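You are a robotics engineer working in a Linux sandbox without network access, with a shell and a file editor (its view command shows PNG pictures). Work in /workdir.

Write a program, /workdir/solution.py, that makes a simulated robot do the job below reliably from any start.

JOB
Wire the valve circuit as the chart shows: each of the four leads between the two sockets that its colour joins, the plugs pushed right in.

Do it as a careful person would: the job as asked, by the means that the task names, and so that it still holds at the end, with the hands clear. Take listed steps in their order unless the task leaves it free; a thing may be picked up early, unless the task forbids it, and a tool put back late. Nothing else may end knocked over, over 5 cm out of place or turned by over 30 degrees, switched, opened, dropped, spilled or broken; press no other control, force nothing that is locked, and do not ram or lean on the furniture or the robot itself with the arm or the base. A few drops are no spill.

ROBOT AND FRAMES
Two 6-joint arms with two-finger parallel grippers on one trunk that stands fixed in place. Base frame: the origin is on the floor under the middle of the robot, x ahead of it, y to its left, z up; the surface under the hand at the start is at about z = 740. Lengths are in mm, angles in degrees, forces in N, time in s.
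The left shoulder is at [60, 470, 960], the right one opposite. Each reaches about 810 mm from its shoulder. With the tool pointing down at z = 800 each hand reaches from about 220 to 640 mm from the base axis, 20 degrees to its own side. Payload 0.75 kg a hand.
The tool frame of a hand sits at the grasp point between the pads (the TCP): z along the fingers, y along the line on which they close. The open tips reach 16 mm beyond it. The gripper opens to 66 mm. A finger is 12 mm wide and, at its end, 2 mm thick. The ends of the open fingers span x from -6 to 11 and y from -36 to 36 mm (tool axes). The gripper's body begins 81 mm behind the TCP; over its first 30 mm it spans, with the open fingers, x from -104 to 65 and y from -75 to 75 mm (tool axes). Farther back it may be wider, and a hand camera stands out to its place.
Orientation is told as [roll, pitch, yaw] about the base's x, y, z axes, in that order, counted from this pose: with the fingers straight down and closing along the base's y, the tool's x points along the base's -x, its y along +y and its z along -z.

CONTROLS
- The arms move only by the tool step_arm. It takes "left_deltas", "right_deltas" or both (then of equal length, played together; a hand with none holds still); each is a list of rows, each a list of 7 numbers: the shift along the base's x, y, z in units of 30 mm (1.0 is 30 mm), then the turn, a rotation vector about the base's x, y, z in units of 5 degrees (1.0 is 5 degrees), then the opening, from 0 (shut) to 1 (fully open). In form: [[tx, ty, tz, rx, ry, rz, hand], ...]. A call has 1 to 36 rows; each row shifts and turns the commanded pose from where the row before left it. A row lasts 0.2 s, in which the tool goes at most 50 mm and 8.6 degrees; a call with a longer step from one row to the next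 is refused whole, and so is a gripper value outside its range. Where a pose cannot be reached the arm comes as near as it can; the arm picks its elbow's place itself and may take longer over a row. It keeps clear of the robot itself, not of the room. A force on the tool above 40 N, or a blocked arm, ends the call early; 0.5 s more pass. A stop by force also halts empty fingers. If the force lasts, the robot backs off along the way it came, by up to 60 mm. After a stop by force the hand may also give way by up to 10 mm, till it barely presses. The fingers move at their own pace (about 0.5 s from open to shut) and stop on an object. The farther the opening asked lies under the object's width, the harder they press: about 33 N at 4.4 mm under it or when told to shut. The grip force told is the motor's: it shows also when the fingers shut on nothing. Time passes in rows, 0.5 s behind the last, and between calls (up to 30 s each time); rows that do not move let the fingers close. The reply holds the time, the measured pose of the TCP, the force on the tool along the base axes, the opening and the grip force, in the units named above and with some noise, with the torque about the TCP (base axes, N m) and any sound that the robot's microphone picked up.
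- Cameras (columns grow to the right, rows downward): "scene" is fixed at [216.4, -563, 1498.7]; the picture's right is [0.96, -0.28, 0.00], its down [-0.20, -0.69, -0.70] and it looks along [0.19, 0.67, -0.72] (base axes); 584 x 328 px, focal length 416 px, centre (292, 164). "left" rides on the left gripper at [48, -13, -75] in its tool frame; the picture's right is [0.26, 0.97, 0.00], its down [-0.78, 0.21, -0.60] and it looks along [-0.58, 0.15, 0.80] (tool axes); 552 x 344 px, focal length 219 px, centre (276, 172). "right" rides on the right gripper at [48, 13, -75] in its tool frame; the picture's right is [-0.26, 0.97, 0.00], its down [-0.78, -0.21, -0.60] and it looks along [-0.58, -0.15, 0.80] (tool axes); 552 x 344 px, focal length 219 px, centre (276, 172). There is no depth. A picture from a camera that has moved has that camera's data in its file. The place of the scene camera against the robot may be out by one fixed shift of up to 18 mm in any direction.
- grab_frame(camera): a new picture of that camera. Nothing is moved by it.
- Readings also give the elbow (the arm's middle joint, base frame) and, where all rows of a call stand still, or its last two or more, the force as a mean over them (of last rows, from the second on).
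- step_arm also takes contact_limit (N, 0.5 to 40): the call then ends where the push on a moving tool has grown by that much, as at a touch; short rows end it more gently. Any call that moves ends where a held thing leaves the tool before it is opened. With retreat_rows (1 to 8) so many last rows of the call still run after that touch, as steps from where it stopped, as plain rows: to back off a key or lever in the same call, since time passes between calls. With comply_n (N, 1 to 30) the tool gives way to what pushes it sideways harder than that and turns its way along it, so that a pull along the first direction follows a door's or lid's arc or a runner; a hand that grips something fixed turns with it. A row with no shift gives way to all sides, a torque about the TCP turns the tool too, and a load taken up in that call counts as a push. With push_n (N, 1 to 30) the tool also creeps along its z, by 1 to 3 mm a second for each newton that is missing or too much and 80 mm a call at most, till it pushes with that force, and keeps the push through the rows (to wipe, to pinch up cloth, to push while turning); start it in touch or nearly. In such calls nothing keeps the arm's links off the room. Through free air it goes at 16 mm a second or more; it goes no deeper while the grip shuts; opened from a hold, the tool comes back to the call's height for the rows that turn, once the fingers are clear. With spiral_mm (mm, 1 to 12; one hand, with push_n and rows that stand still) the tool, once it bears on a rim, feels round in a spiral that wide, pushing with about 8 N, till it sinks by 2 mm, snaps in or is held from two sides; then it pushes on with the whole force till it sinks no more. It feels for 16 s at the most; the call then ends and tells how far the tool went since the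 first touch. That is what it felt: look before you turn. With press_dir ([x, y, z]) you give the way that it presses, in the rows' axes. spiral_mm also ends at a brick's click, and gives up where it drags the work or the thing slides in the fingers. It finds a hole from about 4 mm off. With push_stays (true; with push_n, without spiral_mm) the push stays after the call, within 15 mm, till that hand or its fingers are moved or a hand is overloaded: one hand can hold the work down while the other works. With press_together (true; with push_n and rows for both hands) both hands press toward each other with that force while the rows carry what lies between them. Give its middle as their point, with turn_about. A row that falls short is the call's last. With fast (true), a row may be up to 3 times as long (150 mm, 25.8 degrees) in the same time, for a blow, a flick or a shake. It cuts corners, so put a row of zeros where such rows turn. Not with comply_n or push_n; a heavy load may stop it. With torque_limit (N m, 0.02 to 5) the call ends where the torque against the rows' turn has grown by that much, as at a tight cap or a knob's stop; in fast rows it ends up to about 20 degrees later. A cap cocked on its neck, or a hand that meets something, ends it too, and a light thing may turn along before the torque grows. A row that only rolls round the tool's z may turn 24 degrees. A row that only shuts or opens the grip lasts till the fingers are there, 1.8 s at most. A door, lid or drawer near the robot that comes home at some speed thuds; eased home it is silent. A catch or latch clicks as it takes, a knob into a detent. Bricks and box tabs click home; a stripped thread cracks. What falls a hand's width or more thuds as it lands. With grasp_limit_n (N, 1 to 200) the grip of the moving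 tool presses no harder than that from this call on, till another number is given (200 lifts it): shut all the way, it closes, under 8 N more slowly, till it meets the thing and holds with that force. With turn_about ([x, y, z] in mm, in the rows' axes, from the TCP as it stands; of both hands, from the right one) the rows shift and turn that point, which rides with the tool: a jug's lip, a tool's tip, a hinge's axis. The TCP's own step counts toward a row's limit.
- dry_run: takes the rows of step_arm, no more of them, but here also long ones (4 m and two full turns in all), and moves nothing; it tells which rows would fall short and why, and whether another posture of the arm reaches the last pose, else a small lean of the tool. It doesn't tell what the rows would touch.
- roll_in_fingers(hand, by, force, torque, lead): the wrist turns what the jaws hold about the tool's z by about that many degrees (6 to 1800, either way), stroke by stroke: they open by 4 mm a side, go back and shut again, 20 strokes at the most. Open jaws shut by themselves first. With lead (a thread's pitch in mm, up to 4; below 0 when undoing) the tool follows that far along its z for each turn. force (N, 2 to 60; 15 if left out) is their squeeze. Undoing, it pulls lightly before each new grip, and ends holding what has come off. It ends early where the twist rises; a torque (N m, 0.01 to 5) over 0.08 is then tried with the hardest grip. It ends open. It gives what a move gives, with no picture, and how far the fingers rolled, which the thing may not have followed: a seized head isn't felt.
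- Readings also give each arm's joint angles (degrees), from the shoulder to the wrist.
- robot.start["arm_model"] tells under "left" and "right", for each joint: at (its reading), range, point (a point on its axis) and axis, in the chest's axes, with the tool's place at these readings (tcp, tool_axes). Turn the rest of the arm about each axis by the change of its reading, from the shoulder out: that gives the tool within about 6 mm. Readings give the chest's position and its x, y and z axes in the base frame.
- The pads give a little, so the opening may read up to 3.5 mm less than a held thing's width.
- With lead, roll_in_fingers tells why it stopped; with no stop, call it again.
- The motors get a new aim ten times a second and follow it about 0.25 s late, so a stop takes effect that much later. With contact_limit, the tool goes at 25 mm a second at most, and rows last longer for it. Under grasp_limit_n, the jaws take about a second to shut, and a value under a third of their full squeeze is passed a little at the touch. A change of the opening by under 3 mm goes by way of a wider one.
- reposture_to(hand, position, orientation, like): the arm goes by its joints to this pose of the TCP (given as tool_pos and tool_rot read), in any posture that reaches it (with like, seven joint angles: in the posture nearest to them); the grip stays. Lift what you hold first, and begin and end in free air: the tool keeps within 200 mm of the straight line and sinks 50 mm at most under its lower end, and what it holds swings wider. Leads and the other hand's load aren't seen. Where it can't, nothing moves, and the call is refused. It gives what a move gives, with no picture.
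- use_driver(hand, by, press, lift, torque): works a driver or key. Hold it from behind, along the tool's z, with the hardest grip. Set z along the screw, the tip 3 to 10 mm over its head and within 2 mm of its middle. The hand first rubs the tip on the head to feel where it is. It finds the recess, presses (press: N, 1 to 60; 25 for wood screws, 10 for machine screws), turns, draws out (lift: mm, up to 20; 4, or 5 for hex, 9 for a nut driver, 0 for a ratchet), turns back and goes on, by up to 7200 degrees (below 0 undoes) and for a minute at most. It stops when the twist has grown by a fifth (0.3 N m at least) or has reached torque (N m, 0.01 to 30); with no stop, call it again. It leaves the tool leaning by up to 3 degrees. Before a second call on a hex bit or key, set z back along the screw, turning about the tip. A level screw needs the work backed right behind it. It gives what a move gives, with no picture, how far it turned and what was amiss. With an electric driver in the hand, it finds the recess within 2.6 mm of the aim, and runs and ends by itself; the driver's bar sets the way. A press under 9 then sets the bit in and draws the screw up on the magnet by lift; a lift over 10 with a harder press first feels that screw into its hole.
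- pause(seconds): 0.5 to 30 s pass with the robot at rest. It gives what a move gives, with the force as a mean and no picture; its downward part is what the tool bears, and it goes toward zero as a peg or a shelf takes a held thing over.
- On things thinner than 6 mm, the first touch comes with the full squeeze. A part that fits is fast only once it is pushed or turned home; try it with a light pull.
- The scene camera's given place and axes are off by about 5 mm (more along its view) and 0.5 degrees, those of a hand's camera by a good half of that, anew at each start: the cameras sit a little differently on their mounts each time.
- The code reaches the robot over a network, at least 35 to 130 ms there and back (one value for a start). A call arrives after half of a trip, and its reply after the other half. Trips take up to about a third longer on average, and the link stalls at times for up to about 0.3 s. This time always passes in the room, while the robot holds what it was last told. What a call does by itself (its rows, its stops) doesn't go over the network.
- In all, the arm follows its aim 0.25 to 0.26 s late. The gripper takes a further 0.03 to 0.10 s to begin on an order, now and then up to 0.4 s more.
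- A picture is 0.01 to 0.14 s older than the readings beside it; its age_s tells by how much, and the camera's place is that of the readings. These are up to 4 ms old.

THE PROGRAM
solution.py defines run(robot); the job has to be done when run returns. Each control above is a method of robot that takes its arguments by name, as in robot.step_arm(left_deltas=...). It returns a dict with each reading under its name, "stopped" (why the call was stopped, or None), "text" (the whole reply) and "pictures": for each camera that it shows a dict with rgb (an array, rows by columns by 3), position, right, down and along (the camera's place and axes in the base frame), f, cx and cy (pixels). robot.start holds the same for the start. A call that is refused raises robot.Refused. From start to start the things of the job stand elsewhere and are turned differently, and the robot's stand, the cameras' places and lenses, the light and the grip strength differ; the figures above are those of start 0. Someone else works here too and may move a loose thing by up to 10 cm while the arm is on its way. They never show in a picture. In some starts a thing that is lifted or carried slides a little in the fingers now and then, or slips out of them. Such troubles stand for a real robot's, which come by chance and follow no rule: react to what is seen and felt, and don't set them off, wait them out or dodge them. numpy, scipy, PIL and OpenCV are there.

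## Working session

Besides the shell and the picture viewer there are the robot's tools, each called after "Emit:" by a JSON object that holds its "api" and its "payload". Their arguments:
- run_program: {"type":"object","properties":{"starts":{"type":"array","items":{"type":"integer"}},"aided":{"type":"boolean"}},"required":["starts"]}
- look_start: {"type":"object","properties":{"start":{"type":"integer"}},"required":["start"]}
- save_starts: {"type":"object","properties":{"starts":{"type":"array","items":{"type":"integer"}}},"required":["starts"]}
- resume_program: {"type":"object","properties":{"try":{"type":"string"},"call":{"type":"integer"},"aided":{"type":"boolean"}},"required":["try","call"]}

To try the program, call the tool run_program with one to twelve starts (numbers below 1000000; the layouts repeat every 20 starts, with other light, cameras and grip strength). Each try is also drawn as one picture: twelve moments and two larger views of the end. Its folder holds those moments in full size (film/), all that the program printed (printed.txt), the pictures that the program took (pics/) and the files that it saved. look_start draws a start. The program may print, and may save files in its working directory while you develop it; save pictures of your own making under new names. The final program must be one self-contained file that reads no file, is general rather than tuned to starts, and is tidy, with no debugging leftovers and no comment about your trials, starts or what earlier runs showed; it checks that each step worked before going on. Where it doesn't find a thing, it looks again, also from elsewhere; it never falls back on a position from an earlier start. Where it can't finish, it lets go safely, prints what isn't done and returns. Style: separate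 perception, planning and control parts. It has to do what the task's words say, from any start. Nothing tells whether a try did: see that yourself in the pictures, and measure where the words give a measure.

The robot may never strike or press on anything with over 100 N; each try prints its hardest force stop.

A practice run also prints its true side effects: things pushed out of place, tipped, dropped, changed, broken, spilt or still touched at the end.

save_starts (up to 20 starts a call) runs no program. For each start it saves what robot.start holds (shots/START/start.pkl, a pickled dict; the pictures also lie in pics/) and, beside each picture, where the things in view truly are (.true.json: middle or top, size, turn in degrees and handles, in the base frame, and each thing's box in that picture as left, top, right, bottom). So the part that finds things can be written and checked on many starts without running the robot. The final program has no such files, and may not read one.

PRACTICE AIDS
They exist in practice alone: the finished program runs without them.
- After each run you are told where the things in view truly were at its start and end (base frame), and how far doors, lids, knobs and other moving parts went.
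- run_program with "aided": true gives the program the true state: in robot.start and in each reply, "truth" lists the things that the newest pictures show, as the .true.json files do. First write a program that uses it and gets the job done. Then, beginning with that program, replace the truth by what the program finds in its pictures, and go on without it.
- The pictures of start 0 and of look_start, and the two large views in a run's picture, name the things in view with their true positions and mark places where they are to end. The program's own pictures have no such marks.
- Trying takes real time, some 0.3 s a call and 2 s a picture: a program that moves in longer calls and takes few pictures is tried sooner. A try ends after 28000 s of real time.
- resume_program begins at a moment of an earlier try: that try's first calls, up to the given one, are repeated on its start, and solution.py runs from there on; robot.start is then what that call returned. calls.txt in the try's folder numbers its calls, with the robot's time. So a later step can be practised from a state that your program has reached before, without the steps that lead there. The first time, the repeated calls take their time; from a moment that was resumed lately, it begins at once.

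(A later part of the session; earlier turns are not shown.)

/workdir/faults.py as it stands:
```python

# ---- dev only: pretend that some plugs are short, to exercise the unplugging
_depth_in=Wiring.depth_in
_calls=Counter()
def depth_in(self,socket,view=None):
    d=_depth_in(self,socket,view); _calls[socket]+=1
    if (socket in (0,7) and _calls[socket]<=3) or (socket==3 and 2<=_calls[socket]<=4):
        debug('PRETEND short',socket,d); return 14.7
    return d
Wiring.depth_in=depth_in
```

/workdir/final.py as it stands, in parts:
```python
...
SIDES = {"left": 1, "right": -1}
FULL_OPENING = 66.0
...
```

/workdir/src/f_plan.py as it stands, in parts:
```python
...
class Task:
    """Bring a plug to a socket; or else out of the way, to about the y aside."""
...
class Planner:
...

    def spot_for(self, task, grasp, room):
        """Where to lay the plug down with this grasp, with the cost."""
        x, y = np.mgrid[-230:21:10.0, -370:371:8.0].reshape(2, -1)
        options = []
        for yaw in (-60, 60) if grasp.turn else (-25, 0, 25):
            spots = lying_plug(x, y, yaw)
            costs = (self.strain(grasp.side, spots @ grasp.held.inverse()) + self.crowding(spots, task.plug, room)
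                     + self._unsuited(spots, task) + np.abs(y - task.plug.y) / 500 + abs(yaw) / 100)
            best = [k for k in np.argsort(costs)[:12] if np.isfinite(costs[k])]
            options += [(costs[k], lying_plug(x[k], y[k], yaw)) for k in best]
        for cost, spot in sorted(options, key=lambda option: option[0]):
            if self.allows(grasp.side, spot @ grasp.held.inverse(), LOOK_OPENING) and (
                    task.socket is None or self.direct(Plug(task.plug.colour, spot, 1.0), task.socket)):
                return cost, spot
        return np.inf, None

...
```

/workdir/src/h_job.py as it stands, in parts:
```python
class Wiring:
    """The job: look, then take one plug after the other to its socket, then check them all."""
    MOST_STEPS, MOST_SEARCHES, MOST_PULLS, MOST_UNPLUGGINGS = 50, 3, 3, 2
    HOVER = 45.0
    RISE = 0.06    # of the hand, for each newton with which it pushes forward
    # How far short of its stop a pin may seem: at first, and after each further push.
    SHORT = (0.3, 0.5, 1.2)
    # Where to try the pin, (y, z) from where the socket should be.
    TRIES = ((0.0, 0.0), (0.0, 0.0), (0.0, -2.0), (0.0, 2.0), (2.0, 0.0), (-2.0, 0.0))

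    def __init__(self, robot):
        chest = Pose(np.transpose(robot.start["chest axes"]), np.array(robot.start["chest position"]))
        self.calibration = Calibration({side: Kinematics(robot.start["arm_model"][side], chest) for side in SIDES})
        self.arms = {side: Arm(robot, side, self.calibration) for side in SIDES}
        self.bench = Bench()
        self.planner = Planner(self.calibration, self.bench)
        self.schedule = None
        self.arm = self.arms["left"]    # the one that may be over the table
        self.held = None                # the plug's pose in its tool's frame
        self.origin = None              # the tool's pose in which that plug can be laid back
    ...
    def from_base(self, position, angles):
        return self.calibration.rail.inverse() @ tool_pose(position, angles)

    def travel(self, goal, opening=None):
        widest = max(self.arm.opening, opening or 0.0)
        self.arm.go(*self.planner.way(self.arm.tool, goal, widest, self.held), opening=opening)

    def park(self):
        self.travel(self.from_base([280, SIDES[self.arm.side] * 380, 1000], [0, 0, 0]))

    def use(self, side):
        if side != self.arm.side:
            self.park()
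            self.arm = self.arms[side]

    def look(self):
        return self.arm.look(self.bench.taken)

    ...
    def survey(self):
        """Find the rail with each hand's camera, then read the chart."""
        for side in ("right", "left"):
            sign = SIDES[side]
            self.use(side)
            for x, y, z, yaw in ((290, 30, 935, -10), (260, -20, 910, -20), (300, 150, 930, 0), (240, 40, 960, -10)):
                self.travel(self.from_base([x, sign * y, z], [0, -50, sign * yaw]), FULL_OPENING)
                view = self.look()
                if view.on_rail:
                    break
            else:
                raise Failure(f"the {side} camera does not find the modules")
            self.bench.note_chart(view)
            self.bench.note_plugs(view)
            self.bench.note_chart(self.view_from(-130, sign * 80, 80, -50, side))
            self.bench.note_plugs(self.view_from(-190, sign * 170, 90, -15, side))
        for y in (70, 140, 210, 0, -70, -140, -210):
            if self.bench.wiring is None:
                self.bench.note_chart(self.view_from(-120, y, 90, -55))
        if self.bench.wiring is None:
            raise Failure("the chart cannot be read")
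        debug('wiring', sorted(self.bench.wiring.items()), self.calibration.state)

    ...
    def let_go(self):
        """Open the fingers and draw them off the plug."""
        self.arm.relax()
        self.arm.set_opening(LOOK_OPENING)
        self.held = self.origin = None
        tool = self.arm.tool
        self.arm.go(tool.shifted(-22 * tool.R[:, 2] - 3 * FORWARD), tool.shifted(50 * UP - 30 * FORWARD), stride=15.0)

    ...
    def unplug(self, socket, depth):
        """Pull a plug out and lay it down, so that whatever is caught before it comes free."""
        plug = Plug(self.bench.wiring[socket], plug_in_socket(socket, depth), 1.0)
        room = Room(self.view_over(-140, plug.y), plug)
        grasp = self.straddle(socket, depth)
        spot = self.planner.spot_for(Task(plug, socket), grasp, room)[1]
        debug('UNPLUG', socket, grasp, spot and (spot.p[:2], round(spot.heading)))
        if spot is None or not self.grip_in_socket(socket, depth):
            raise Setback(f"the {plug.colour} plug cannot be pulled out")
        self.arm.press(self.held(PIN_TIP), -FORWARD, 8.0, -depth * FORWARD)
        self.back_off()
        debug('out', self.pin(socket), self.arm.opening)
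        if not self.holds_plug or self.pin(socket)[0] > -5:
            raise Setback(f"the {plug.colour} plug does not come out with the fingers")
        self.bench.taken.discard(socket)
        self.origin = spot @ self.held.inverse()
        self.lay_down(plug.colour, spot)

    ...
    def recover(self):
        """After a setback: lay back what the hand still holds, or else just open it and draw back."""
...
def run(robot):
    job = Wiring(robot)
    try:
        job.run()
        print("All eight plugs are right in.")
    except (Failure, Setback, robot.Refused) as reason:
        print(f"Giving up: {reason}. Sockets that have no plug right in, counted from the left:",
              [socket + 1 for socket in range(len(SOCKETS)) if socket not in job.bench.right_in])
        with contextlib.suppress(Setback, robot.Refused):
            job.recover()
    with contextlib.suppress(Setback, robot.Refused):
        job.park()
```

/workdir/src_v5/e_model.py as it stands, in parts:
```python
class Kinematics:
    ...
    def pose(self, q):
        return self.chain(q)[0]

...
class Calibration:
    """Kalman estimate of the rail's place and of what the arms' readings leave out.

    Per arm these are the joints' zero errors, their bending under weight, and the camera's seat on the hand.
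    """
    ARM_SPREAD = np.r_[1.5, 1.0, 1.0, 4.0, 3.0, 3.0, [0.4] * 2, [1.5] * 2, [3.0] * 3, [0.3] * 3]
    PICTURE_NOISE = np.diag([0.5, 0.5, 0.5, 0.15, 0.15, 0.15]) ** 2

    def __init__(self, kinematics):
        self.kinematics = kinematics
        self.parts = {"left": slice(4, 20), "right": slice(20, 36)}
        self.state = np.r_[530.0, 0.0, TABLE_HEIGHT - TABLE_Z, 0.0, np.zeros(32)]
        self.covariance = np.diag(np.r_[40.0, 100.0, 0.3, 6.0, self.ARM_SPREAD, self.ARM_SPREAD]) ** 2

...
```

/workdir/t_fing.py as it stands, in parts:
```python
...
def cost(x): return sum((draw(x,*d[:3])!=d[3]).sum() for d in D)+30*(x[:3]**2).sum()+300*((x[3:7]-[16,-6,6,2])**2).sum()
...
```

```bash
cd /workdir; cat src/d_plug.py
```

```text
def colour_share(rgb, colour, ground):
    """How surely each pixel has a lead's colour, from 0 to 1; ground is the table's colour."""
    r, g, b = np.moveaxis((rgb + 6.0) / (ground + 6.0), -1, 0)
    if colour == "red":
        lead = np.log(r / g) - np.maximum(np.log(g / b) - 0.25, 0.0) * 1.6
        return np.clip(lead / 0.9, 0, 1)
    if colour == "green":
        return np.clip(np.log(g / np.maximum(r, b)) / 0.55, 0, 1)
    if colour == "blue":
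        return np.clip((np.log(b / np.maximum(r, g)) - 0.3) / 0.55, 0, 1)
    top, low = np.maximum(np.maximum(r, g), b), np.minimum(np.minimum(r, g), b)
    return np.clip((0.58 - top) / 0.24, 0, 1) * np.clip((0.26 - top + low) / 0.12, 0, 1)


@dataclass
class View:
    """A picture with what is needed to measure in it."""
    picture: Picture
    camera: Pose
    tool: Pose
    ground: np.ndarray    # the table's colour
    on_rail: bool         # whether the camera's pose comes from the rail in this very picture

    @cached_property
    def shares(self):
        return {name: colour_share(self.picture.rgb, name, self.ground).astype(np.float32) for name in COLOURS}

    @cached_property
    def foreign_shares(self):
        """For each colour, how surely each pixel has one of the others."""
        return {name: np.max([self.shares[other] for other in COLOURS if other != name], axis=0) for name in COLOURS}

    def shows(self, points):
        ahead = (points - self.camera.p) @ self.camera.R[:, 2] > 1
        return bool(np.all(ahead & self.picture.shows(self.picture.project(self.camera, points))))

    def sample(self, points, image):
        """An image's values where the points show; 0 where they are hidden."""
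        pixels = self.picture.project(self.camera, points)
        return self.picture.sample(pixels, image) * self.picture.shows(pixels)


def hull_of(picture, camera, points):
    return cv2.convexHull(picture.project(camera, points).astype(np.float32))


def outline_of(picture, camera, pose, parts):
    """Points on the joint outline of convex parts, in the parts' own frame, and their normals in the picture."""
    hulls = [hull_of(picture, camera, pose(part)) for part in parts]
    points, normals = [], []
    for part, own in zip(parts, hulls):
        pixels = picture.project(camera, pose(part))
        order = cv2.convexHull(pixels.astype(np.float32), returnPoints=False).ravel()
        for a, b in zip(order, np.roll(order, -1)):
            edge = pixels[b] - pixels[a]
            count = int(np.clip(round(np.linalg.norm(edge) / 1.5), 1, 60))
            for share in (np.arange(count) + 0.5) / count:
                pixel = tuple(pixels[a] + share * edge)
                if all(hull is own or cv2.pointPolygonTest(hull, pixel, True) < -1.5 for hull in hulls):
                    points.append(part[a] + share * (part[b] - part[a]))
                    normals.append([edge[1], -edge[0]])
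    return np.array(points).reshape(-1, 3), unit(np.array(normals).reshape(-1, 2))


@dataclass
class Fit:
    pose: Pose
    points: np.ndarray    # where the outline was found, in the thing's own frame
    share: float          # of the outline that was found


def fit_outline(picture, camera, outline, accept, prior, spread, reach):
    """Pose of a thing from the edges near outline(pose), or None."""
    pose, blur = prior, 0.0
    weight = np.linalg.inv(block_diag(spread, 0.25 ** 2))
    for widest in (reach, 0.5 * reach + 0.75, 2.0, 1.5):
        points, normals = outline(pose)
        if len(points) < 12:
            return None
        pixels = picture.project(camera, pose(points))
        offsets, found = find_edges(picture, pixels, normals, widest, accept)
        if found.sum() < 12:
            return None
        points, normals = points[found], normals[found]
        edges = pixels[found] + normals * offsets[found, None]
        for _ in range(4):
            miss = ((edges - picture.project(camera, pose(points))) * normals).sum(axis=1) - blur
            trust = 1 / (1 + (miss / (0.45 * widest)) ** 2) ** 2 / 0.6 ** 2
            jacobian = -np.einsum("ni,nij->nj", normals, picture.pose_jacobian(camera, pose(points), pose.p))
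            jacobian = np.column_stack([jacobian, np.ones(len(points))])
            covariance = np.linalg.inv(weight + jacobian.T * trust @ jacobian)
            step = covariance @ (jacobian.T @ (trust * miss) + weight @ np.r_[pose.step_to(prior), -blur])
            pose, blur = pose.moved(step[:6]), blur + step[6]
    good = np.abs(miss) < 0.9
    return Fit(pose, points[good], good.sum() / len(found))


def fit_fingers(picture, mount, opening):
    """The camera's pose in the tool's frame from the outline of the open fingers, or None."""
    def outline(pose):
        ends = [finger[:2].reshape(-1, 3) for finger in finger_sections(opening)]
        points, normals = outline_of(picture, mount, pose, ends)
        return points[points[:, 2] > -22], normals[points[:, 2] > -22]

    def accept(inner, outer):
        return inner.max(axis=2) < np.minimum(100, 0.7 * outer.max(axis=2))

    fit = fit_outline(picture, mount, outline, accept, IDENTITY, np.diag([3.0] * 3 + [0.05] * 3) ** 2, 18.0)
    return fit.pose.inverse() @ mount if fit is not None and fit.share > 0.6 else None


def fit_plug(view, colour, prior, spread, reach, front=np.inf):
    """A plug's pose near the prior from its outline, as far forward as front; or None."""
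    picture, camera, ground = view.picture, view.camera, view.ground

    def outline(pose):
        points, normals = outline_of(picture, camera, pose, [plug_rings(PLUG_BODY), plug_rings(PLUG_SLEEVE)])
        used = (points[:, 0] > -24) & (points[:, 0] < front)
        return points[used], normals[used]

    def accept(inner, outer):
        clear = (colour_share(outer, colour, ground) < 0.45) & ((outer / ground).max(axis=-1) > 0.45)
        return clear & (colour_share(inner, colour, ground) > 0.55)

    return fit_outline(picture, camera, outline, accept, prior, spread, reach)


def plug_likeness(view, colour, centres, axis):
    """How well plugs lying at the centres along an axis explain the colours seen: 1 at best."""
    picture, camera = view.picture, view.camera
    own, foreign = view.shares[colour], view.foreign_shares[colour]
    across = unit(np.cross(axis, centres - camera.p))
    sight = np.abs(unit(centres - camera.p) @ axis)
    overhang = PLUG_RADIUS * sight / np.sqrt(1.001 - sight ** 2)

    def share(places, wanted, beyond=0.0):
        x, y = np.array(places, float).T
        x = x + beyond * overhang[:, None]
        pixels = picture.project(camera, centres[:, None] + x[..., None] * axis + y[:, None] * across[:, None])
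        value = picture.sample(pixels, own)
        known = picture.shows(pixels) * (1 - picture.sample(pixels, foreign) * wanted)
        return (((value if wanted else 1 - value) * known).sum(axis=1) + 0.5 * (1 - known).sum(axis=1)) / len(places)

    body = share(list(itertools.product(range(-12, 13, 4), (-3.8, 0, 3.8))), True)
    sleeve = share([(-19, 0), (-22, 0), (-25, 0), (-29, 0)], True, -0.5)
    beside = share(list(itertools.product(range(-12, 13, 6), (-10, 10))), False)
    ahead = share(list(itertools.product((19.5, 23, 27), (-3.5, 0, 3.5))), False, 1.0)
    behind = share(list(itertools.product((-20, -24, -28), (-6.5, 6.5))), False, -1.0)
    return 1 - 1.6 * (1 - body) - 0.4 * (1 - sleeve) - 0.7 * (1 - beside) - 0.5 * (1 - ahead) - 0.35 * (1 - behind)


LYING_SPREAD = np.diag([8.0, 8.0, 0.8, 1.5, 1.5, 15.0]) ** 2


@dataclass(eq=False)
class Plug:
    """A plug that lies on the table."""
    colour: str
    pose: Pose
    likeness: float

    @property
    def y(self):
        return self.pose.p[1]

    def distance(self, other):
        return np.linalg.norm(self.pose.p - other.pose.p)

    def matches(self, other):
        """Whether both are the same plug, lying as it did."""
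        return self.colour == other.colour and self.distance(other) < 13 and abs(self.pose.step_to(other.pose)[5]) < 12

    def overlaps(self, other):
        along, across, _ = np.abs(other.pose.inverse()(self.pose.p))
        return along < 28 and across < 9


def on_bench(points):
    """Whether places on the table lie before or beside the modules."""
    x, y = points[..., 0], np.abs(points[..., 1])
    return (x > -350) & (y < 390) & (x < np.select([y < MODULE_Y[0] + FACE_HALF_WIDTH, y < 285], [-6, 45], 110))


def table_colour(picture, camera):
    """The table's colour in this picture, or None."""
    x, y = np.meshgrid(np.linspace(-300, -20, 40), np.linspace(-340, 340, 70))
    points = np.stack([x, y, np.full_like(x, TABLE_Z)], axis=-1)
    pixels = picture.project(camera, points)
    colours = picture.sample(pixels)[picture.shows(pixels) & ((points - camera.p) @ camera.R[:, 2] > 1)]
    return np.median(colours, axis=0) if len(colours) >= 20 else None


def plug_places(view, colour):
    """Places on the table, 2 mm apart, near which something of this colour is about as thick as a plug."""
    picture, camera = view.picture, view.camera
    mask = (view.shares[colour] > 0.5) & (picture.hidden == 0)
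    depth = cv2.distanceTransform(mask.astype(np.uint8), cv2.DIST_L2, 5)
    places = picture.on_level(camera, np.argwhere(depth > 2)[:, ::-1].astype(float), LYING_Z)
    thickness = depth[depth > 2] * ((places - camera.p) @ camera.R[:, 2]) / picture.f
    cores = places[(thickness > 4.0) & (thickness < 14.0) & on_bench(places)]
    cells = np.unique(np.round(cores[:, :2] / 2.0), axis=0)
    cells = np.unique((cells[:, None] + np.array([[0, 0], [2, 0], [-2, 0], [0, 2], [0, -2]])).reshape(-1, 2), axis=0)
    return np.column_stack([2.0 * cells, np.full(len(cells), LYING_Z)])[:20000]


def find_plugs(view, colour):
    """The plugs of a colour that lie on the table."""
    centres, yaws = plug_places(view, colour), np.arange(0.0, 360.0, 10.0)
    if not len(centres):
        return []
    likeness = np.array([plug_likeness(view, colour, centres, rotation([0, 0, yaw])[:, 0]) for yaw in yaws])
    fitted = []
    for _ in range(12):
        turn, place = np.unravel_index(likeness.argmax(), likeness.shape)
        if likeness[turn, place] < 0.3:
            break
        guess = lying_plug(*centres[place, :2], yaws[turn])
        reach = 3.0 * view.picture.f / np.linalg.norm(guess.p - view.camera.p) + 1.0
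        fit = fit_plug(view, colour, guess, LYING_SPREAD, reach)
        if fit is not None and fit.share > 0.35 and on_bench(fit.pose.p):
            fitted.append(Plug(colour, fit.pose, plug_likeness(view, colour, fit.pose.p[None], fit.pose.R[:, 0])[0]))
        alike = np.cos(np.radians(yaws - yaws[turn])) > 0.8
        likeness[np.ix_(alike, np.linalg.norm(centres - guess.p, axis=1) < 7)] = 0
    plugs = []
    for plug in sorted(fitted, key=lambda plug: -plug.likeness):
        if plug.likeness > 0.3 and not any(plug.overlaps(better) for better in plugs):
            plugs.append(plug)
    return plugs


def refit_plug(view, colour, pose, spread):
    """A lying plug's pose near an earlier one, or None."""
    fit = fit_plug(view, colour, pose, spread, 5.0)
    return fit.pose if fit is not None and fit.share > 0.3 else None


def fit_held_plug(view, colour, held):
    """The plug's pose in the tool's frame, near an earlier one, or None. It can only slide between the pads."""
    axes = block_diag(view.tool.R, view.tool.R)
    spread = axes @ np.diag([4.0, 0.4, 1.5, 0.3, 6.0, 0.5]) ** 2 @ axes.T
    fit = fit_plug(view, colour, view.tool @ held, spread, 7.0)
    debug('held', fit and (held.step_to(view.tool.inverse() @ fit.pose), round(fit.share, 2)))
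    return view.tool.inverse() @ fit.pose if fit is not None and fit.share > 0.2 else None


def plug_depth(view, colour, socket):
    """How deep the pin of a plug of this colour is in the socket; None if no such plug shows there."""
    spread = np.diag([6.0, 0.7, 0.4, 0.3, 1.5, 1.5]) ** 2
    front = 5.0 if colour == "black" else np.inf    # a black plug's front merges with the socket
    guesses = [plug_in_socket(socket, depth) for depth in (PIN_LENGTH, 11.0, 6.0)]
    fits = [fit_plug(view, colour, guess, spread, 4.0, front) for guess in guesses]
    depths = [(fit.share, fit.pose(PIN_TIP)[0]) for fit in fits
              if fit is not None and fit.share > 0.35 and (np.abs(fit.points[:, 0]) > 14).sum() >= 7]
    return max((pair for pair in depths if pair[1] < PIN_LENGTH + 2.5), default=(0.0, None))[1]


def stands_before(view, colour, socket):
    """Whether this colour shows where a plug in the socket would be."""
    axis = plug_in_socket(socket)(np.outer(np.arange(-14, 1, 2), FORWARD))
    return view.sample(axis, view.shares[colour]).mean() > 0.75


# How much red, green and blue a line of each colour takes from the paper.
INKS = unit(np.array([[0.45, 1.0, 1.0], [1.0, 1.0, 1.0], [1.0, 0.9, 0.45], [1.0, 0.7, 0.95]]))


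def chart_face(view):
    """The chart that leans behind the modules, square on at about a pixel a mm. Its paper is 1, what is hidden NaN."""
    y, up = np.meshgrid(np.arange(380.0, -380.0, -1.0), np.arange(350.0, 110.0, -1.0))
    lean = np.radians(25.0)
    points = np.stack([110 + up * np.sin(lean), y, TABLE_Z + up * np.cos(lean)], axis=-1)
    pixels = view.picture.project(view.camera, points)
    face = view.picture.sample(pixels)
    palest = face.min(axis=2)
    paper = np.maximum(np.median(face[palest >= np.percentile(palest, 92)], axis=0), 1.0)
    return np.where(view.picture.shows(pixels)[..., None], face / paper, np.nan)


@dataclass
class Dot:
    """A socket as the chart draws it."""
    contrast: float
    column: int
    row: int
    box: np.ndarray    # the colour round it
    line: str          # the colour of the line that leaves it


def chart_dots(face):
    """The dots from which a line runs down over the paper."""
    smooth = cv2.GaussianBlur(face, (5, 5), 2.0)
    around = np.array([np.roll(smooth, shift, (0, 1)) for shift in ((0, 13), (0, -13), (9, 9), (9, -9), (11, 0))])
    contrast = np.linalg.norm(around - smooth, axis=3).min(axis=0) - np.linalg.norm(around[0] - around[1], axis=2)
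    peaks = (contrast > 0.33) & (contrast == ndimage.maximum_filter(np.nan_to_num(contrast), 21))
    for row, column in np.argwhere(peaks[:-45, 20:-20]) + [0, 20]:
        below = face[row + 28:row + 42, column - 15:column + 16].mean(axis=0)
        paper = np.median(below, axis=0)
        ink = 1 - below[9 + below[9:22].sum(axis=1).argmin()] / np.maximum(paper, 0.01)
        if np.abs(paper - 1).max() < 0.13 and np.linalg.norm(ink) > 0.25:
            box = around[:2, row, column].mean(axis=0)
            yield Dot(contrast[row, column], column, row, box, COLOURS[np.argmax(INKS @ ink)])


def read_chart(view, module_hues):
    """The (socket, colour) pairs that the chart shows: two dots side by side in a box of a module's colour."""
    boxes = [[] for _ in MODULE_Y]
    for dot in sorted(chart_dots(chart_face(view)), key=lambda dot: dot.column):
        distances = np.linalg.norm(module_hues - unit(dot.box), axis=1)
        if distances.min() < 0.14:
            boxes[distances.argmin()].append(dot)
    pairs = []
    for module, dots in enumerate(boxes):
        couples = [(a.contrast + b.contrast, a.line, b.line) for a, b in itertools.combinations(dots, 2)
                   if 30 < b.column - a.column < 62 and abs(b.row - a.row) < 8]
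        if couples:
            pairs += zip((2 * module, 2 * module + 1), max(couples)[1:])
    return pairs
```

```bash
cd /workdir; cp -r src src_v6; python3 - <<'E'
import re
def sub(f,a,b):
    t=open(f).read(); assert t.count(a)==1,(f,a,t.count(a)); open(f,'w').write(t.replace(a,b))
sub('src/f_plan.py','''    def spot_for(self, task, grasp, room):
        """Where to lay the plug down with this grasp, with the cost."""
        x, y = np.mgrid[-230:21:10.0, -370:371:8.0].reshape(2, -1)
''','''    def spot_for(self, task, grasp, room, farthest=np.inf):
        """Where to lay the plug down with this grasp, no farther than that from where it is, with the cost."""
        x, y = np.mgrid[-230:21:10.0, -370:371:8.0].reshape(2, -1)
        x, y = np.array([x, y])[:, np.hypot(x - task.plug.pose.p[0], y - task.plug.y) < farthest]
''')
sub('src/h_job.py','''self.planner.spot_for(Task(plug, socket), grasp, room)[1]''','''self.planner.spot_for(Task(plug, socket), grasp, room, farthest=130.0)[1]''')
sub('src/h_job.py','''    except (Failure, Setback, robot.Refused) as reason:
''','''    except Exception as reason:
''')
sub('src/e_model.py','''    Per arm these are the joints' zero errors, their bending under weight, and the camera's seat on the hand.
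''','''    Per arm these are the joints' zero errors, their bending under weight, and the camera's seat on the hand.
    Until a picture has shown the rail, its place is only a wide guess that says where to look.
''')
E
python3 build.py dev; cat faults.py >> solution.py; cat rec.py; cat dbg.sh; ls runs | tail -5
```

```text
"""dev wrapper: records all calls and replies"""
import pickle,numpy as np,time
np.set_printoptions(precision=1,suppress=True,linewidth=220)
class Rec:
    def __init__(s,robot):
        s.r=robot; s.start=robot.start; s.Refused=robot.Refused; s.log=[dict(robot.start,kind='start')]; s.st=dict(robot.start); s.tag=''; s.n=0; s.lines=[]
    def __getattr__(s,name):
        f=getattr(s.r,name)
        def call(**kw):
            out=f(**kw); s.n+=1
            if name=='grab_frame':
                e=dict(s.st,kind='pic',cam=kw['camera'],tag=s.tag,n=s.n); e.update(pictures=out['pictures'],truth=out.get('truth')); s.log.append(e)
            else:
                s.log.append(dict(out,kind='move',name=name,args=kw,tag=s.tag,n=s.n))
                if name!='dry_run': s.st.update(out)
            return out
        return call
    def note(s,**kw): s.log[-1].update(kw)
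    def say(s,t):
        line=f"[{s.n} p{sum(e['kind']=='pic' for e in s.log)-1} t{s.st['time_s']:.0f}] {t}"; s.lines.append(line)
    def save(s):
        pickle.dump(s.log,open('log.pkl','wb')); open('debug.txt','w').write('\n'.join(s.lines)+'\n')
#!/bin/bash
# usage: dbg.sh RUN START [pattern]
f=$(ls -d runs/$(printf %03d $1)_start$2)/debug.txt
grep -E "${3:-STEP|SETBACK|MISS|SLID|depth|Trace|Error}" $f | sed "s/Grasp(side=//; s/pitch=//; s/roll=//; s/turn=//" | cut -c1-${4:-170}
025_start148
026_start117
026_start148
026_start39
027_start148
```

Emit:
{"api": "run_program", "payload": {"starts": [168,45]}}

```text
start 168: the program ran to its end; ended at 875 s after 614 calls; force stops 0; side effects: none; picture: runs/028_start168/film.png
truly, at the start (base frame, mm): red lead middle [280.0, -54.0, 745.0]; red plug middle [409.0, -40.0, 746.0], turned -95.0 degrees; red plug middle [403.0, -87.0, 747.0], turned -95.0 degrees; black lead middle [282.0, 77.0, 743.0]; black plug middle [394.0, 142.0, 746.0], turned -71.0 degrees; black plug middle [409.0, 96.0, 746.0], turned -71.0 degrees; green lead middle [270.0, -151.0, 743.0]; green plug middle [391.0, -195.0, 746.0], turned -120.0 degrees; green plug middle [367.0, -236.0, 746.0], turned -120.0 degrees; blue lead middle [369.0, -48.0, 743.0]; blue plug middle [480.0, 18.0, 746.0], turned -70.0 degrees; blue plug middle [496.0, -27.0, 746.0], turned -70.0 degrees; end cap middle [330.0, 377.0, 764.0], turned -20.0 degrees; small piston middle [447.0, 379.0, 755.0], turned -90.0 degrees; end cap middle [330.0, 435.0, 764.0], turned -55.0 degrees; cap stand middle [330.0, 435.0, 752.0], turned -90.0 degrees
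truly, at the end (base frame, mm): red lead middle [394.0, 99.0, 772.0]; red plug middle [512.0, 38.0, 780.0], turned 89.0 degrees; red plug middle [513.0, 163.0, 780.0], turned -90.0 degrees; black lead middle [395.0, 8.0, 759.0]; black plug middle [513.0, 111.0, 780.0], turned -90.0 degrees; green lead middle [389.0, -164.0, 758.0]; blue lead middle [402.0, -139.0, 762.0]; blue plug middle [512.0, -14.0, 780.0], turned -90.0 degrees; small parts tray middle [470.0, 425.0, 744.0], turned -90.0 degrees; coil spring middle [493.0, 379.0, 752.0], turned 50.0 degrees
Setback: the blue plug did not go right in.
Setback: the red plug did not go right in.
Setback: the blue plug did not go right in.
All eight plugs are right in.

start 45: the program ran to its end; ended at 951 s after 667 calls; force stops 0; side effects: none; picture: runs/028_start45/film.png
truly, at the start (base frame, mm): red lead middle [313.0, -72.0, 743.0]; red plug middle [427.0, -10.0, 746.0], turned -72.0 degrees; red plug middle [441.0, -56.0, 746.0], turned -72.0 degrees; black lead middle [321.0, 194.0, 743.0]; black plug middle [417.0, 282.0, 746.0], turned -59.0 degrees; black plug middle [441.0, 240.0, 747.0], turned -59.0 degrees; green lead middle [288.0, -247.0, 743.0]; green plug middle [405.0, -190.0, 746.0], turned -75.0 degrees; green plug middle [417.0, -236.0, 746.0], turned -75.0 degrees; blue lead middle [369.0, 157.0, 744.0]; blue plug middle [497.0, 114.0, 746.0], turned -118.0 degrees; blue plug middle [461.0, 73.0, 746.0], turned -122.0 degrees; end cap middle [330.0, 427.0, 764.0], turned -20.0 degrees; small piston middle [447.0, 429.0, 755.0], turned -90.0 degrees; end cap middle [330.0, 485.0, 764.0], turned -55.0 degrees; wiring chart middle [744.0, 61.0, 893.0],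 turned -99.0 degrees
truly, at the end (base frame, mm): red lead middle [389.0, 153.0, 759.0]; red plug middle [512.0, 213.0, 780.0], turned -90.0 degrees; red plug middle [512.0, 88.0, 780.0], turned -90.0 degrees; black lead middle [424.0, 54.0, 766.0]; black plug middle [513.0, 161.0, 780.0], turned 90.0 degrees; black plug middle [512.0, -37.0, 780.0], turned 90.0 degrees; green lead middle [388.0, -118.0, 758.0]; green plug middle [512.0, -89.0, 780.0], turned -90.0 degrees; blue lead middle [402.0, -87.0, 765.0]; blue plug middle [512.0, 36.0, 780.0], turned -90.0 degrees; small parts tray middle [470.0, 475.0, 744.0], turned -90.0 degrees
Setback: the fingers do not get down beside the blue plug.
Setback: the red plug did not go right in.
Setback: the blue plug did not go right in.
Setback: the blue plug did not go right in.
All eight plugs are right in.
```

```bash
cd /workdir; ./dbg.sh 28 168 "UNPLUG|out|SETBACK|MISS|PULL|Trace" ; echo; ./dbg.sh 28 45 "UNPLUG|out|SETBACK|MISS|PULL|Trace"; tail -12 runs/028_start168/debug.txt | cut -c1-150
```

```text
[188 p42 t265] UNPLUG 7 'right', -20.0, 0.0, 0.0) ([ -30. -306.] -25)
[192 p42 t271] out [-49.3   0.7  -8.4] 11.90
[199 p43 t281] SETBACK the blue plug did not go right in
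[439 p92 t620] UNPLUG 0 'left', -20.0, 0.0, 0.0) ([-110.  262.] 0)
[443 p92 t627] out [-49.8  -2.7  -7.9] 11.30
[450 p93 t636] SETBACK the red plug did not go right in
[558 p115 t791] UNPLUG 3 'right', -20.0, 0.0, 0.0) ([-110.   14.] 0)
[562 p115 t798] out [-61.5  16.4 -10.6] 11.60
[569 p116 t807] SETBACK the blue plug did not go right in

[65 p20 t92] SETBACK the fingers do not get down beside the blue plug
[70 p21 t100] PULL blue [-67.3  78.3] [-83.  106.2] -62 'left', -12.0, 0.0, 0.0) 2.00 [-111.3  159. ] -62
[171 p41 t242] UNPLUG 0 'left', -20.0, 0.0, 0.0) ([-120.  166.] 0)
[175 p41 t249] out [-54.6   0.1 -10.9] 11.60
[182 p42 t258] SETBACK the red plug did not go right in
[439 p92 t614] UNPLUG 7 'right', -20.0, 0.0, 0.0) ([-110. -258.] 0)
[443 p92 t620] out [-46.3   2.   -5.1] 11.90
[450 p93 t630] SETBACK the blue plug did not go right in
[611 p125 t867] UNPLUG 3 'left', -20.0, 0.0, 0.0) ([-140.   78.] 0)
[615 p125 t874] out [-59.4  -7.  -14.3] 11.60
[622 p126 t883] SETBACK the blue plug did not go right in
[606 p124 t859] look right (False [ 0.1  0.4 -0.1 -0.  -0.   0. ] [-0.1  0.4  0.2])
[606 p124 t859] depth 6 green 16.70
[606 p124 t859] depth 7 blue 16.72
[608 p125 t861] look right (False [-0.1  0.  -0.1 -0.   0.  -0.1] [ 0.1 -0.1  0.1])
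[608 p125 t861] depth 4 black 16.21
[608 p125 t861] depth 5 green 16.81
[611 p126 t869] look left (False [ 0.5  0.2  0.   0.1 -0.1  0.2] [-0.5  0.5  0. ])
[611 p126 t869] depth 2 red 16.90
[611 p126 t869] depth 3 blue 16.74
[613 p127 t871] look left (False [-0.2 -0.1 -0.1  0.   0.  -0. ] [ 0.2 -0.1  0.1])
[613 p127 t871] depth 0 red 17.10
[613 p127 t871] depth 1 black 16.77
```

View /workdir/runs/028_start168/film.png

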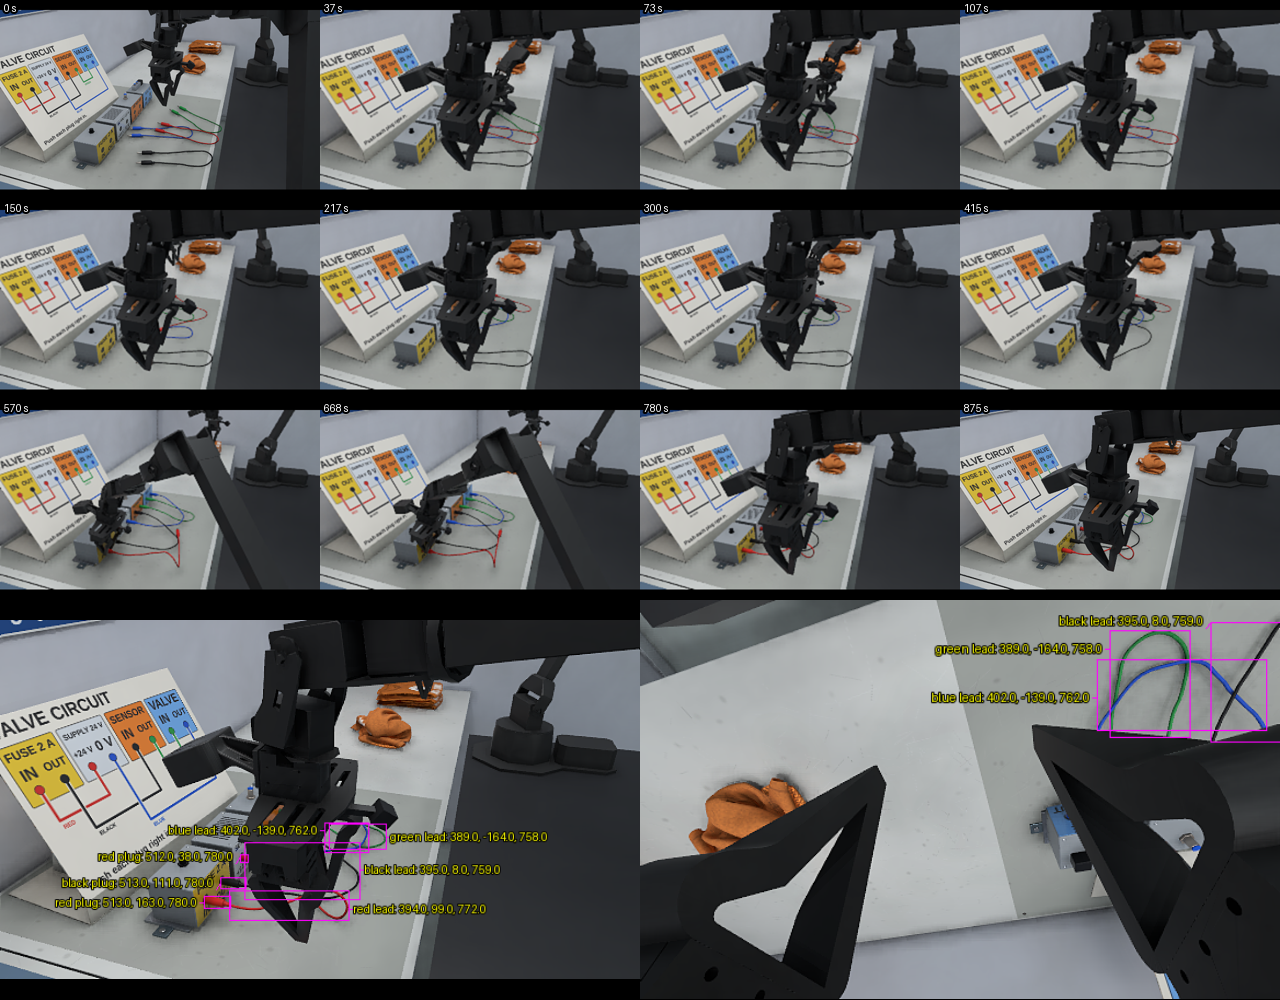

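```bash
cd /workdir; python3 - <<'E'
def sub(f,a,b):
    t=open(f).read(); assert t.count(a)==1,(f,a,t.count(a)); open(f,'w').write(t.replace(a,b))
f='src/h_job.py'
sub(f,'''    TRIES = ((0.0, 0.0), (0.0, 0.0), (0.0, -2.0), (0.0, 2.0), (2.0, 0.0), (-2.0, 0.0))
''','''    TRIES = ((0.0, 0.0), (0.0, 0.0), (0.0, -2.0), (0.0, 2.0), (2.0, 0.0), (-2.0, 0.0))
    # Where the left hand is clear of the table and looks ahead over it: x, y, z and yaw in the base frame.
    OUTLOOKS = ((290, 30, 935, -10), (260, -20, 910, -20), (300, 150, 930, 0), (240, 40, 960, -10))
''')
sub(f,'''    def use(self, side):
''','''    def stand_back(self, outlook=OUTLOOKS[0]):
        (x, y, z, yaw), sign = outlook, SIDES[self.arm.side]
        self.travel(self.from_base([x, sign * y, z], [0, -50, sign * yaw]), FULL_OPENING)

    def use(self, side):
''')
sub(f,'''            for x, y, z, yaw in ((290, 30, 935, -10), (260, -20, 910, -20), (300, 150, 930, 0), (240, 40, 960, -10)):
                self.travel(self.from_base([x, sign * y, z], [0, -50, sign * yaw]), FULL_OPENING)
''','''            for outlook in self.OUTLOOKS:
                self.stand_back(outlook)
''')
sub(f,'''        with contextlib.suppress(Setback, robot.Refused):
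            job.recover()
    with contextlib.suppress(Setback, robot.Refused):
        job.park()''','''        with contextlib.suppress(Exception):
            job.recover()
    with contextlib.suppress(Setback, robot.Refused):
        if job.held is not None:
            job.let_go()
        job.stand_back()''')
E
tail -22 src/h_job.py; python3 build.py dev; python3 -m pyflakes final.py 2>&1 | head; awk 'length>120' final.py | head
```

```text
                    return self.inspect()
                self.advance()
            except Setback as reason:
                print(f"Setback: {reason}.")
                upset = True
        raise Failure("too many setbacks")


def run(robot):
    job = Wiring(robot)
    try:
        job.run()
        print("All eight plugs are right in.")
    except Exception as reason:
        print(f"Giving up: {reason}. Sockets that have no plug right in, counted from the left:",
              [socket + 1 for socket in range(len(SOCKETS)) if socket not in job.bench.right_in])
            job.recover()
    with contextlib.suppress(Setback, robot.Refused):
        if job.held is not None:
            job.let_go()
        job.stand_back()
python3.13: No module named pyflakes
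```

Emit:
{"api": "run_program", "payload": {"starts": [124,136,188,57,53]}}

```text
start 124: the program ran to its end; ended at 502 s after 350 calls; force stops 0; side effects: none; picture: runs/029_start124/film.png
truly, at the start (base frame, mm): red lead middle [268.0, -24.0, 744.0]; red plug middle [400.0, -45.0, 747.0], turned -102.0 degrees; red plug middle [376.0, -85.0, 746.0], turned -108.0 degrees; black lead middle [398.0, 237.0, 743.0]; black plug middle [496.0, 321.0, 746.0], turned -60.0 degrees; black plug middle [520.0, 279.0, 746.0], turned -60.0 degrees; green lead middle [266.0, -270.0, 743.0]; green plug middle [366.0, -188.0, 746.0], turned -61.0 degrees; green plug middle [389.0, -230.0, 746.0], turned -61.0 degrees; blue lead middle [289.0, 9.0, 744.0]; blue plug middle [401.0, 72.0, 746.0], turned -72.0 degrees; blue plug middle [417.0, 27.0, 746.0], turned -70.0 degrees; end cap middle [330.0, 427.0, 764.0], turned -20.0 degrees; small piston middle [447.0, 429.0, 755.0], turned -90.0 degrees; end cap middle [330.0, 485.0, 764.0], turned -55.0 degrees
truly, at the end (base frame, mm): red lead middle [455.0, 80.0, 771.0]; red plug middle [512.0, 213.0, 780.0], turned 91.0 degrees; red plug middle [512.0, 88.0, 780.0], turned -89.0 degrees; black lead middle [395.0, 62.0, 760.0]; black plug middle [512.0, 162.0, 780.0], turned -90.0 degrees; black plug middle [512.0, -37.0, 780.0], turned -90.0 degrees; green lead middle [388.0, -119.0, 759.0]; green plug middle [512.0, -88.0, 780.0], turned -90.0 degrees; green plug middle [512.0, -161.0, 780.0], turned -90.0 degrees; blue lead middle [439.0, -52.0, 771.0]; blue plug middle [512.0, 37.0, 780.0], turned -91.0 degrees; blue plug middle [512.0, -213.0, 780.0], turned -90.0 degrees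; small parts tray middle [470.0, 475.0, 744.0], turned -90.0 degrees; wiring chart middle [734.0, 19.0, 893.0], turned -96.0 degrees
All eight plugs are right in.

start 136: the program ran to its end; ended at 619 s after 426 calls; force stops 0; side effects: none; picture: runs/029_start136/film.png
truly, at the start (base frame, mm): red lead middle [323.0, -24.0, 744.0]; red plug middle [446.0, -21.0, 746.0], turned -99.0 degrees; red plug middle [450.0, -69.0, 746.0], turned -102.0 degrees; black lead middle [415.0, 212.0, 743.0]; black plug middle [508.0, 303.0, 746.0], turned -56.0 degrees; black plug middle [534.0, 263.0, 746.0], turned -56.0 degrees; green lead middle [307.0, -190.0, 743.0]; green plug middle [435.0, -210.0, 746.0], turned -110.0 degrees; green plug middle [419.0, -255.0, 746.0], turned -110.0 degrees; blue lead middle [336.0, 64.0, 744.0]; blue plug middle [433.0, 152.0, 746.0], turned -60.0 degrees; blue plug middle [455.0, 110.0, 746.0], turned -60.0 degrees; wiring chart middle [737.0, 37.0, 893.0], turned -93.0 degrees; end cap middle [330.0, 427.0, 764.0], turned -20.0 degrees
truly, at the end (base frame, mm): red lead middle [446.0, 84.0, 771.0]; red plug middle [512.0, 213.0, 780.0], turned 90.0 degrees; red plug middle [512.0, 88.0, 780.0], turned 89.0 degrees; black lead middle [404.0, 60.0, 773.0]; black plug middle [512.0, -36.0, 780.0], turned -91.0 degrees; black plug middle [512.0, 161.0, 780.0], turned -90.0 degrees; green lead middle [388.0, -120.0, 758.0]; green plug middle [512.0, -89.0, 780.0], turned -90.0 degrees; green plug middle [512.0, -162.0, 780.0], turned -90.0 degrees; blue lead middle [435.0, -51.0, 771.0]; blue plug middle [512.0, 37.0, 780.0], turned -90.0 degrees; blue plug middle [512.0, -213.0, 780.0],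 turned -90.0 degrees; coil spring middle [493.0, 429.0, 752.0], turned 50.0 degrees; small parts tray middle [470.0, 475.0, 744.0], turned -90.0 degrees; wiring chart middle [737.0, 37.0, 893.0], turned -93.0 degrees
Setback: the fingers do not get down beside the blue plug.
All eight plugs are right in.

start 188: the program ran to its end; ended at 698 s after 474 calls; force stops 0; side effects: none; picture: runs/029_start188/film.png
truly, at the start (base frame, mm): red lead middle [280.0, -54.0, 745.0]; red plug middle [409.0, -40.0, 746.0], turned -95.0 degrees; red plug middle [403.0, -87.0, 747.0], turned -95.0 degrees; black lead middle [282.0, 77.0, 743.0]; black plug middle [394.0, 142.0, 746.0], turned -71.0 degrees; black plug middle [409.0, 96.0, 746.0], turned -71.0 degrees; green lead middle [270.0, -151.0, 743.0]; green plug middle [391.0, -195.0, 746.0], turned -120.0 degrees; green plug middle [367.0, -236.0, 746.0], turned -120.0 degrees; blue lead middle [369.0, -48.0, 743.0]; blue plug middle [480.0, 18.0, 746.0], turned -70.0 degrees; blue plug middle [496.0, -27.0, 746.0], turned -70.0 degrees; end cap middle [330.0, 377.0, 764.0], turned -20.0 degrees; small piston middle [447.0, 379.0, 755.0], turned -90.0 degrees; end cap middle [330.0, 435.0, 764.0], turned -55.0 degrees; cap stand middle [330.0, 435.0, 752.0], turned -90.0 degrees
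truly, at the end (base frame, mm): red lead middle [476.0, 23.0, 772.0]; red plug middle [512.0, 163.0, 780.0], turned -89.0 degrees; red plug middle [512.0, 38.0, 780.0], turned -89.0 degrees; black lead middle [394.0, 14.0, 760.0]; black plug middle [513.0, 111.0, 780.0], turned -90.0 degrees; black plug middle [512.0, -87.0, 780.0], turned -90.0 degrees; green lead middle [387.0, -170.0, 760.0]; green plug middle [512.0, -139.0, 780.0], turned -90.0 degrees; green plug middle [512.0, -212.0, 780.0], turned -90.0 degrees; blue lead middle [471.0, -108.0, 774.0]; blue plug middle [512.0, -263.0, 780.0], turned 89.0 degrees; blue plug middle [512.0, -14.0, 780.0], turned 90.0 degrees; end cap middle [330.0, 377.0, 764.0], turned -20.0 degrees; end cap middle [330.0, 435.0, 764.0], turned -55.0 degrees; coil spring middle [493.0, 379.0, 752.0], turned 50.0 degrees; cap stand middle [330.0, 435.0, 752.0], turned -90.0 degrees
Setback: a lead lies across the blue plug.
All eight plugs are right in.

start 57: the program ran to its end; ended at 471 s after 326 calls; force stops 0; side effects: none; picture: runs/029_start57/film.png
truly, at the start (base frame, mm): red lead middle [274.0, -66.0, 745.0]; red plug middle [400.0, -92.0, 746.0], turned -107.0 degrees; red plug middle [383.0, -132.0, 746.0], turned -112.0 degrees; black lead middle [267.0, 63.0, 743.0]; black plug middle [389.0, 105.0, 746.0], turned -82.0 degrees; black plug middle [396.0, 58.0, 746.0], turned -82.0 degrees; green lead middle [263.0, -226.0, 743.0]; green plug middle [388.0, -257.0, 746.0], turned -115.0 degrees; green plug middle [368.0, -301.0, 746.0], turned -115.0 degrees; blue lead middle [274.0, -24.0, 743.0]; blue plug middle [381.0, 13.0, 746.0], turned -95.0 degrees; blue plug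 middle [415.0, -23.0, 746.0], turned -81.0 degrees; end cap middle [280.0, 327.0, 764.0], turned -20.0 degrees; small piston middle [397.0, 329.0, 755.0], turned -90.0 degrees; coil spring middle [443.0, 329.0, 752.0], turned 50.0 degrees; wiring chart middle [706.0, -80.0, 893.0], turned -84.0 degrees
truly, at the end (base frame, mm): red lead middle [352.0, 56.0, 761.0]; red plug middle [462.0, -11.0, 780.0], turned -90.0 degrees; red plug middle [462.0, 114.0, 780.0], turned -90.0 degrees; black lead middle [345.0, -38.0, 759.0]; black plug middle [462.0, 61.0, 780.0], turned -90.0 degrees; green lead middle [338.0, -220.0, 758.0]; green plug middle [462.0, -261.0, 780.0], turned -90.0 degrees; blue lead middle [351.0, -186.0, 763.0]; blue plug middle [462.0, -64.0, 780.0], turned -90.0 degrees; blue plug middle [462.0, -313.0, 780.0], turned -90.0 degrees; coil spring middle [443.0, 329.0, 752.0], turned 50.0 degrees; small parts tray middle [420.0, 375.0, 744.0], turned -90.0 degrees; wiring chart middle [706.0, -80.0, 893.0], turned -84.0 degrees
Setback: the right arm was stopped: stopped in row 5 (right hand): the arm was blocked; the commanded pose is now the measured one.
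All eight plugs are right in.

start 53: the program ran to its end; ended at 725 s after 494 calls; force stops 0; side effects: none; picture: runs/029_start53/film.png
truly, at the start (base frame, mm): red lead middle [269.0, 34.0, 743.0]; red plug middle [394.0, 67.0, 746.0], turned -86.0 degrees; red plug middle [398.0, 18.0, 747.0], turned -86.0 degrees; black lead middle [373.0, 376.0, 743.0]; black plug middle [495.0, 332.0, 746.0], turned -121.0 degrees; black plug middle [470.0, 291.0, 746.0], turned -121.0 degrees; green lead middle [359.0, -14.0, 744.0]; green plug middle [479.0, -60.0, 746.0], turned -121.0 degrees; green plug middle [455.0, -101.0, 746.0], turned -123.0 degrees; blue lead middle [320.0, 263.0, 743.0]; blue plug middle [441.0, 216.0, 746.0], turned -122.0 degrees; blue plug middle [415.0, 175.0, 746.0], turned -122.0 degrees; end cap middle [330.0, 527.0, 764.0], turned -20.0 degrees; small piston middle [447.0, 529.0, 755.0], turned -90.0 degrees; end cap middle [330.0, 585.0, 764.0], turned -55.0 degrees; wiring chart middle [730.0, 193.0, 893.0], turned -84.0 degrees
truly, at the end (base frame, mm): red lead middle [428.0, 187.0, 761.0]; red plug middle [512.0, 313.0, 780.0], turned -89.0 degrees; red plug middle [512.0, 188.0, 780.0], turned -90.0 degrees; black lead middle [394.0, 161.0, 760.0]; black plug middle [512.0, 261.0, 780.0], turned -89.0 degrees; black plug middle [512.0, 64.0, 780.0], turned -91.0 degrees; green lead middle [414.0, 29.0, 758.0]; green plug middle [512.0, 12.0, 780.0], turned -90.0 degrees; green plug middle [512.0, -61.0, 780.0], turned -91.0 degrees; blue lead middle [402.0, 12.0, 762.0]; blue plug middle [512.0, 136.0, 780.0], turned -90.0 degrees; blue plug middle [513.0, -113.0, 780.0], turned -90.0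 degrees
Setback: the fingers do not get down beside the red plug.
Setback: the fingers do not get at the red lead alone.
Setback: the fingers do not get down beside the green plug.
Setback: the left arm was stopped: stopped in row 7 (left hand): the arm was blocked; the commanded pose is now the measured one.
Setback: the fingers do not get at the green lead alone.
All eight plugs are right in.
```

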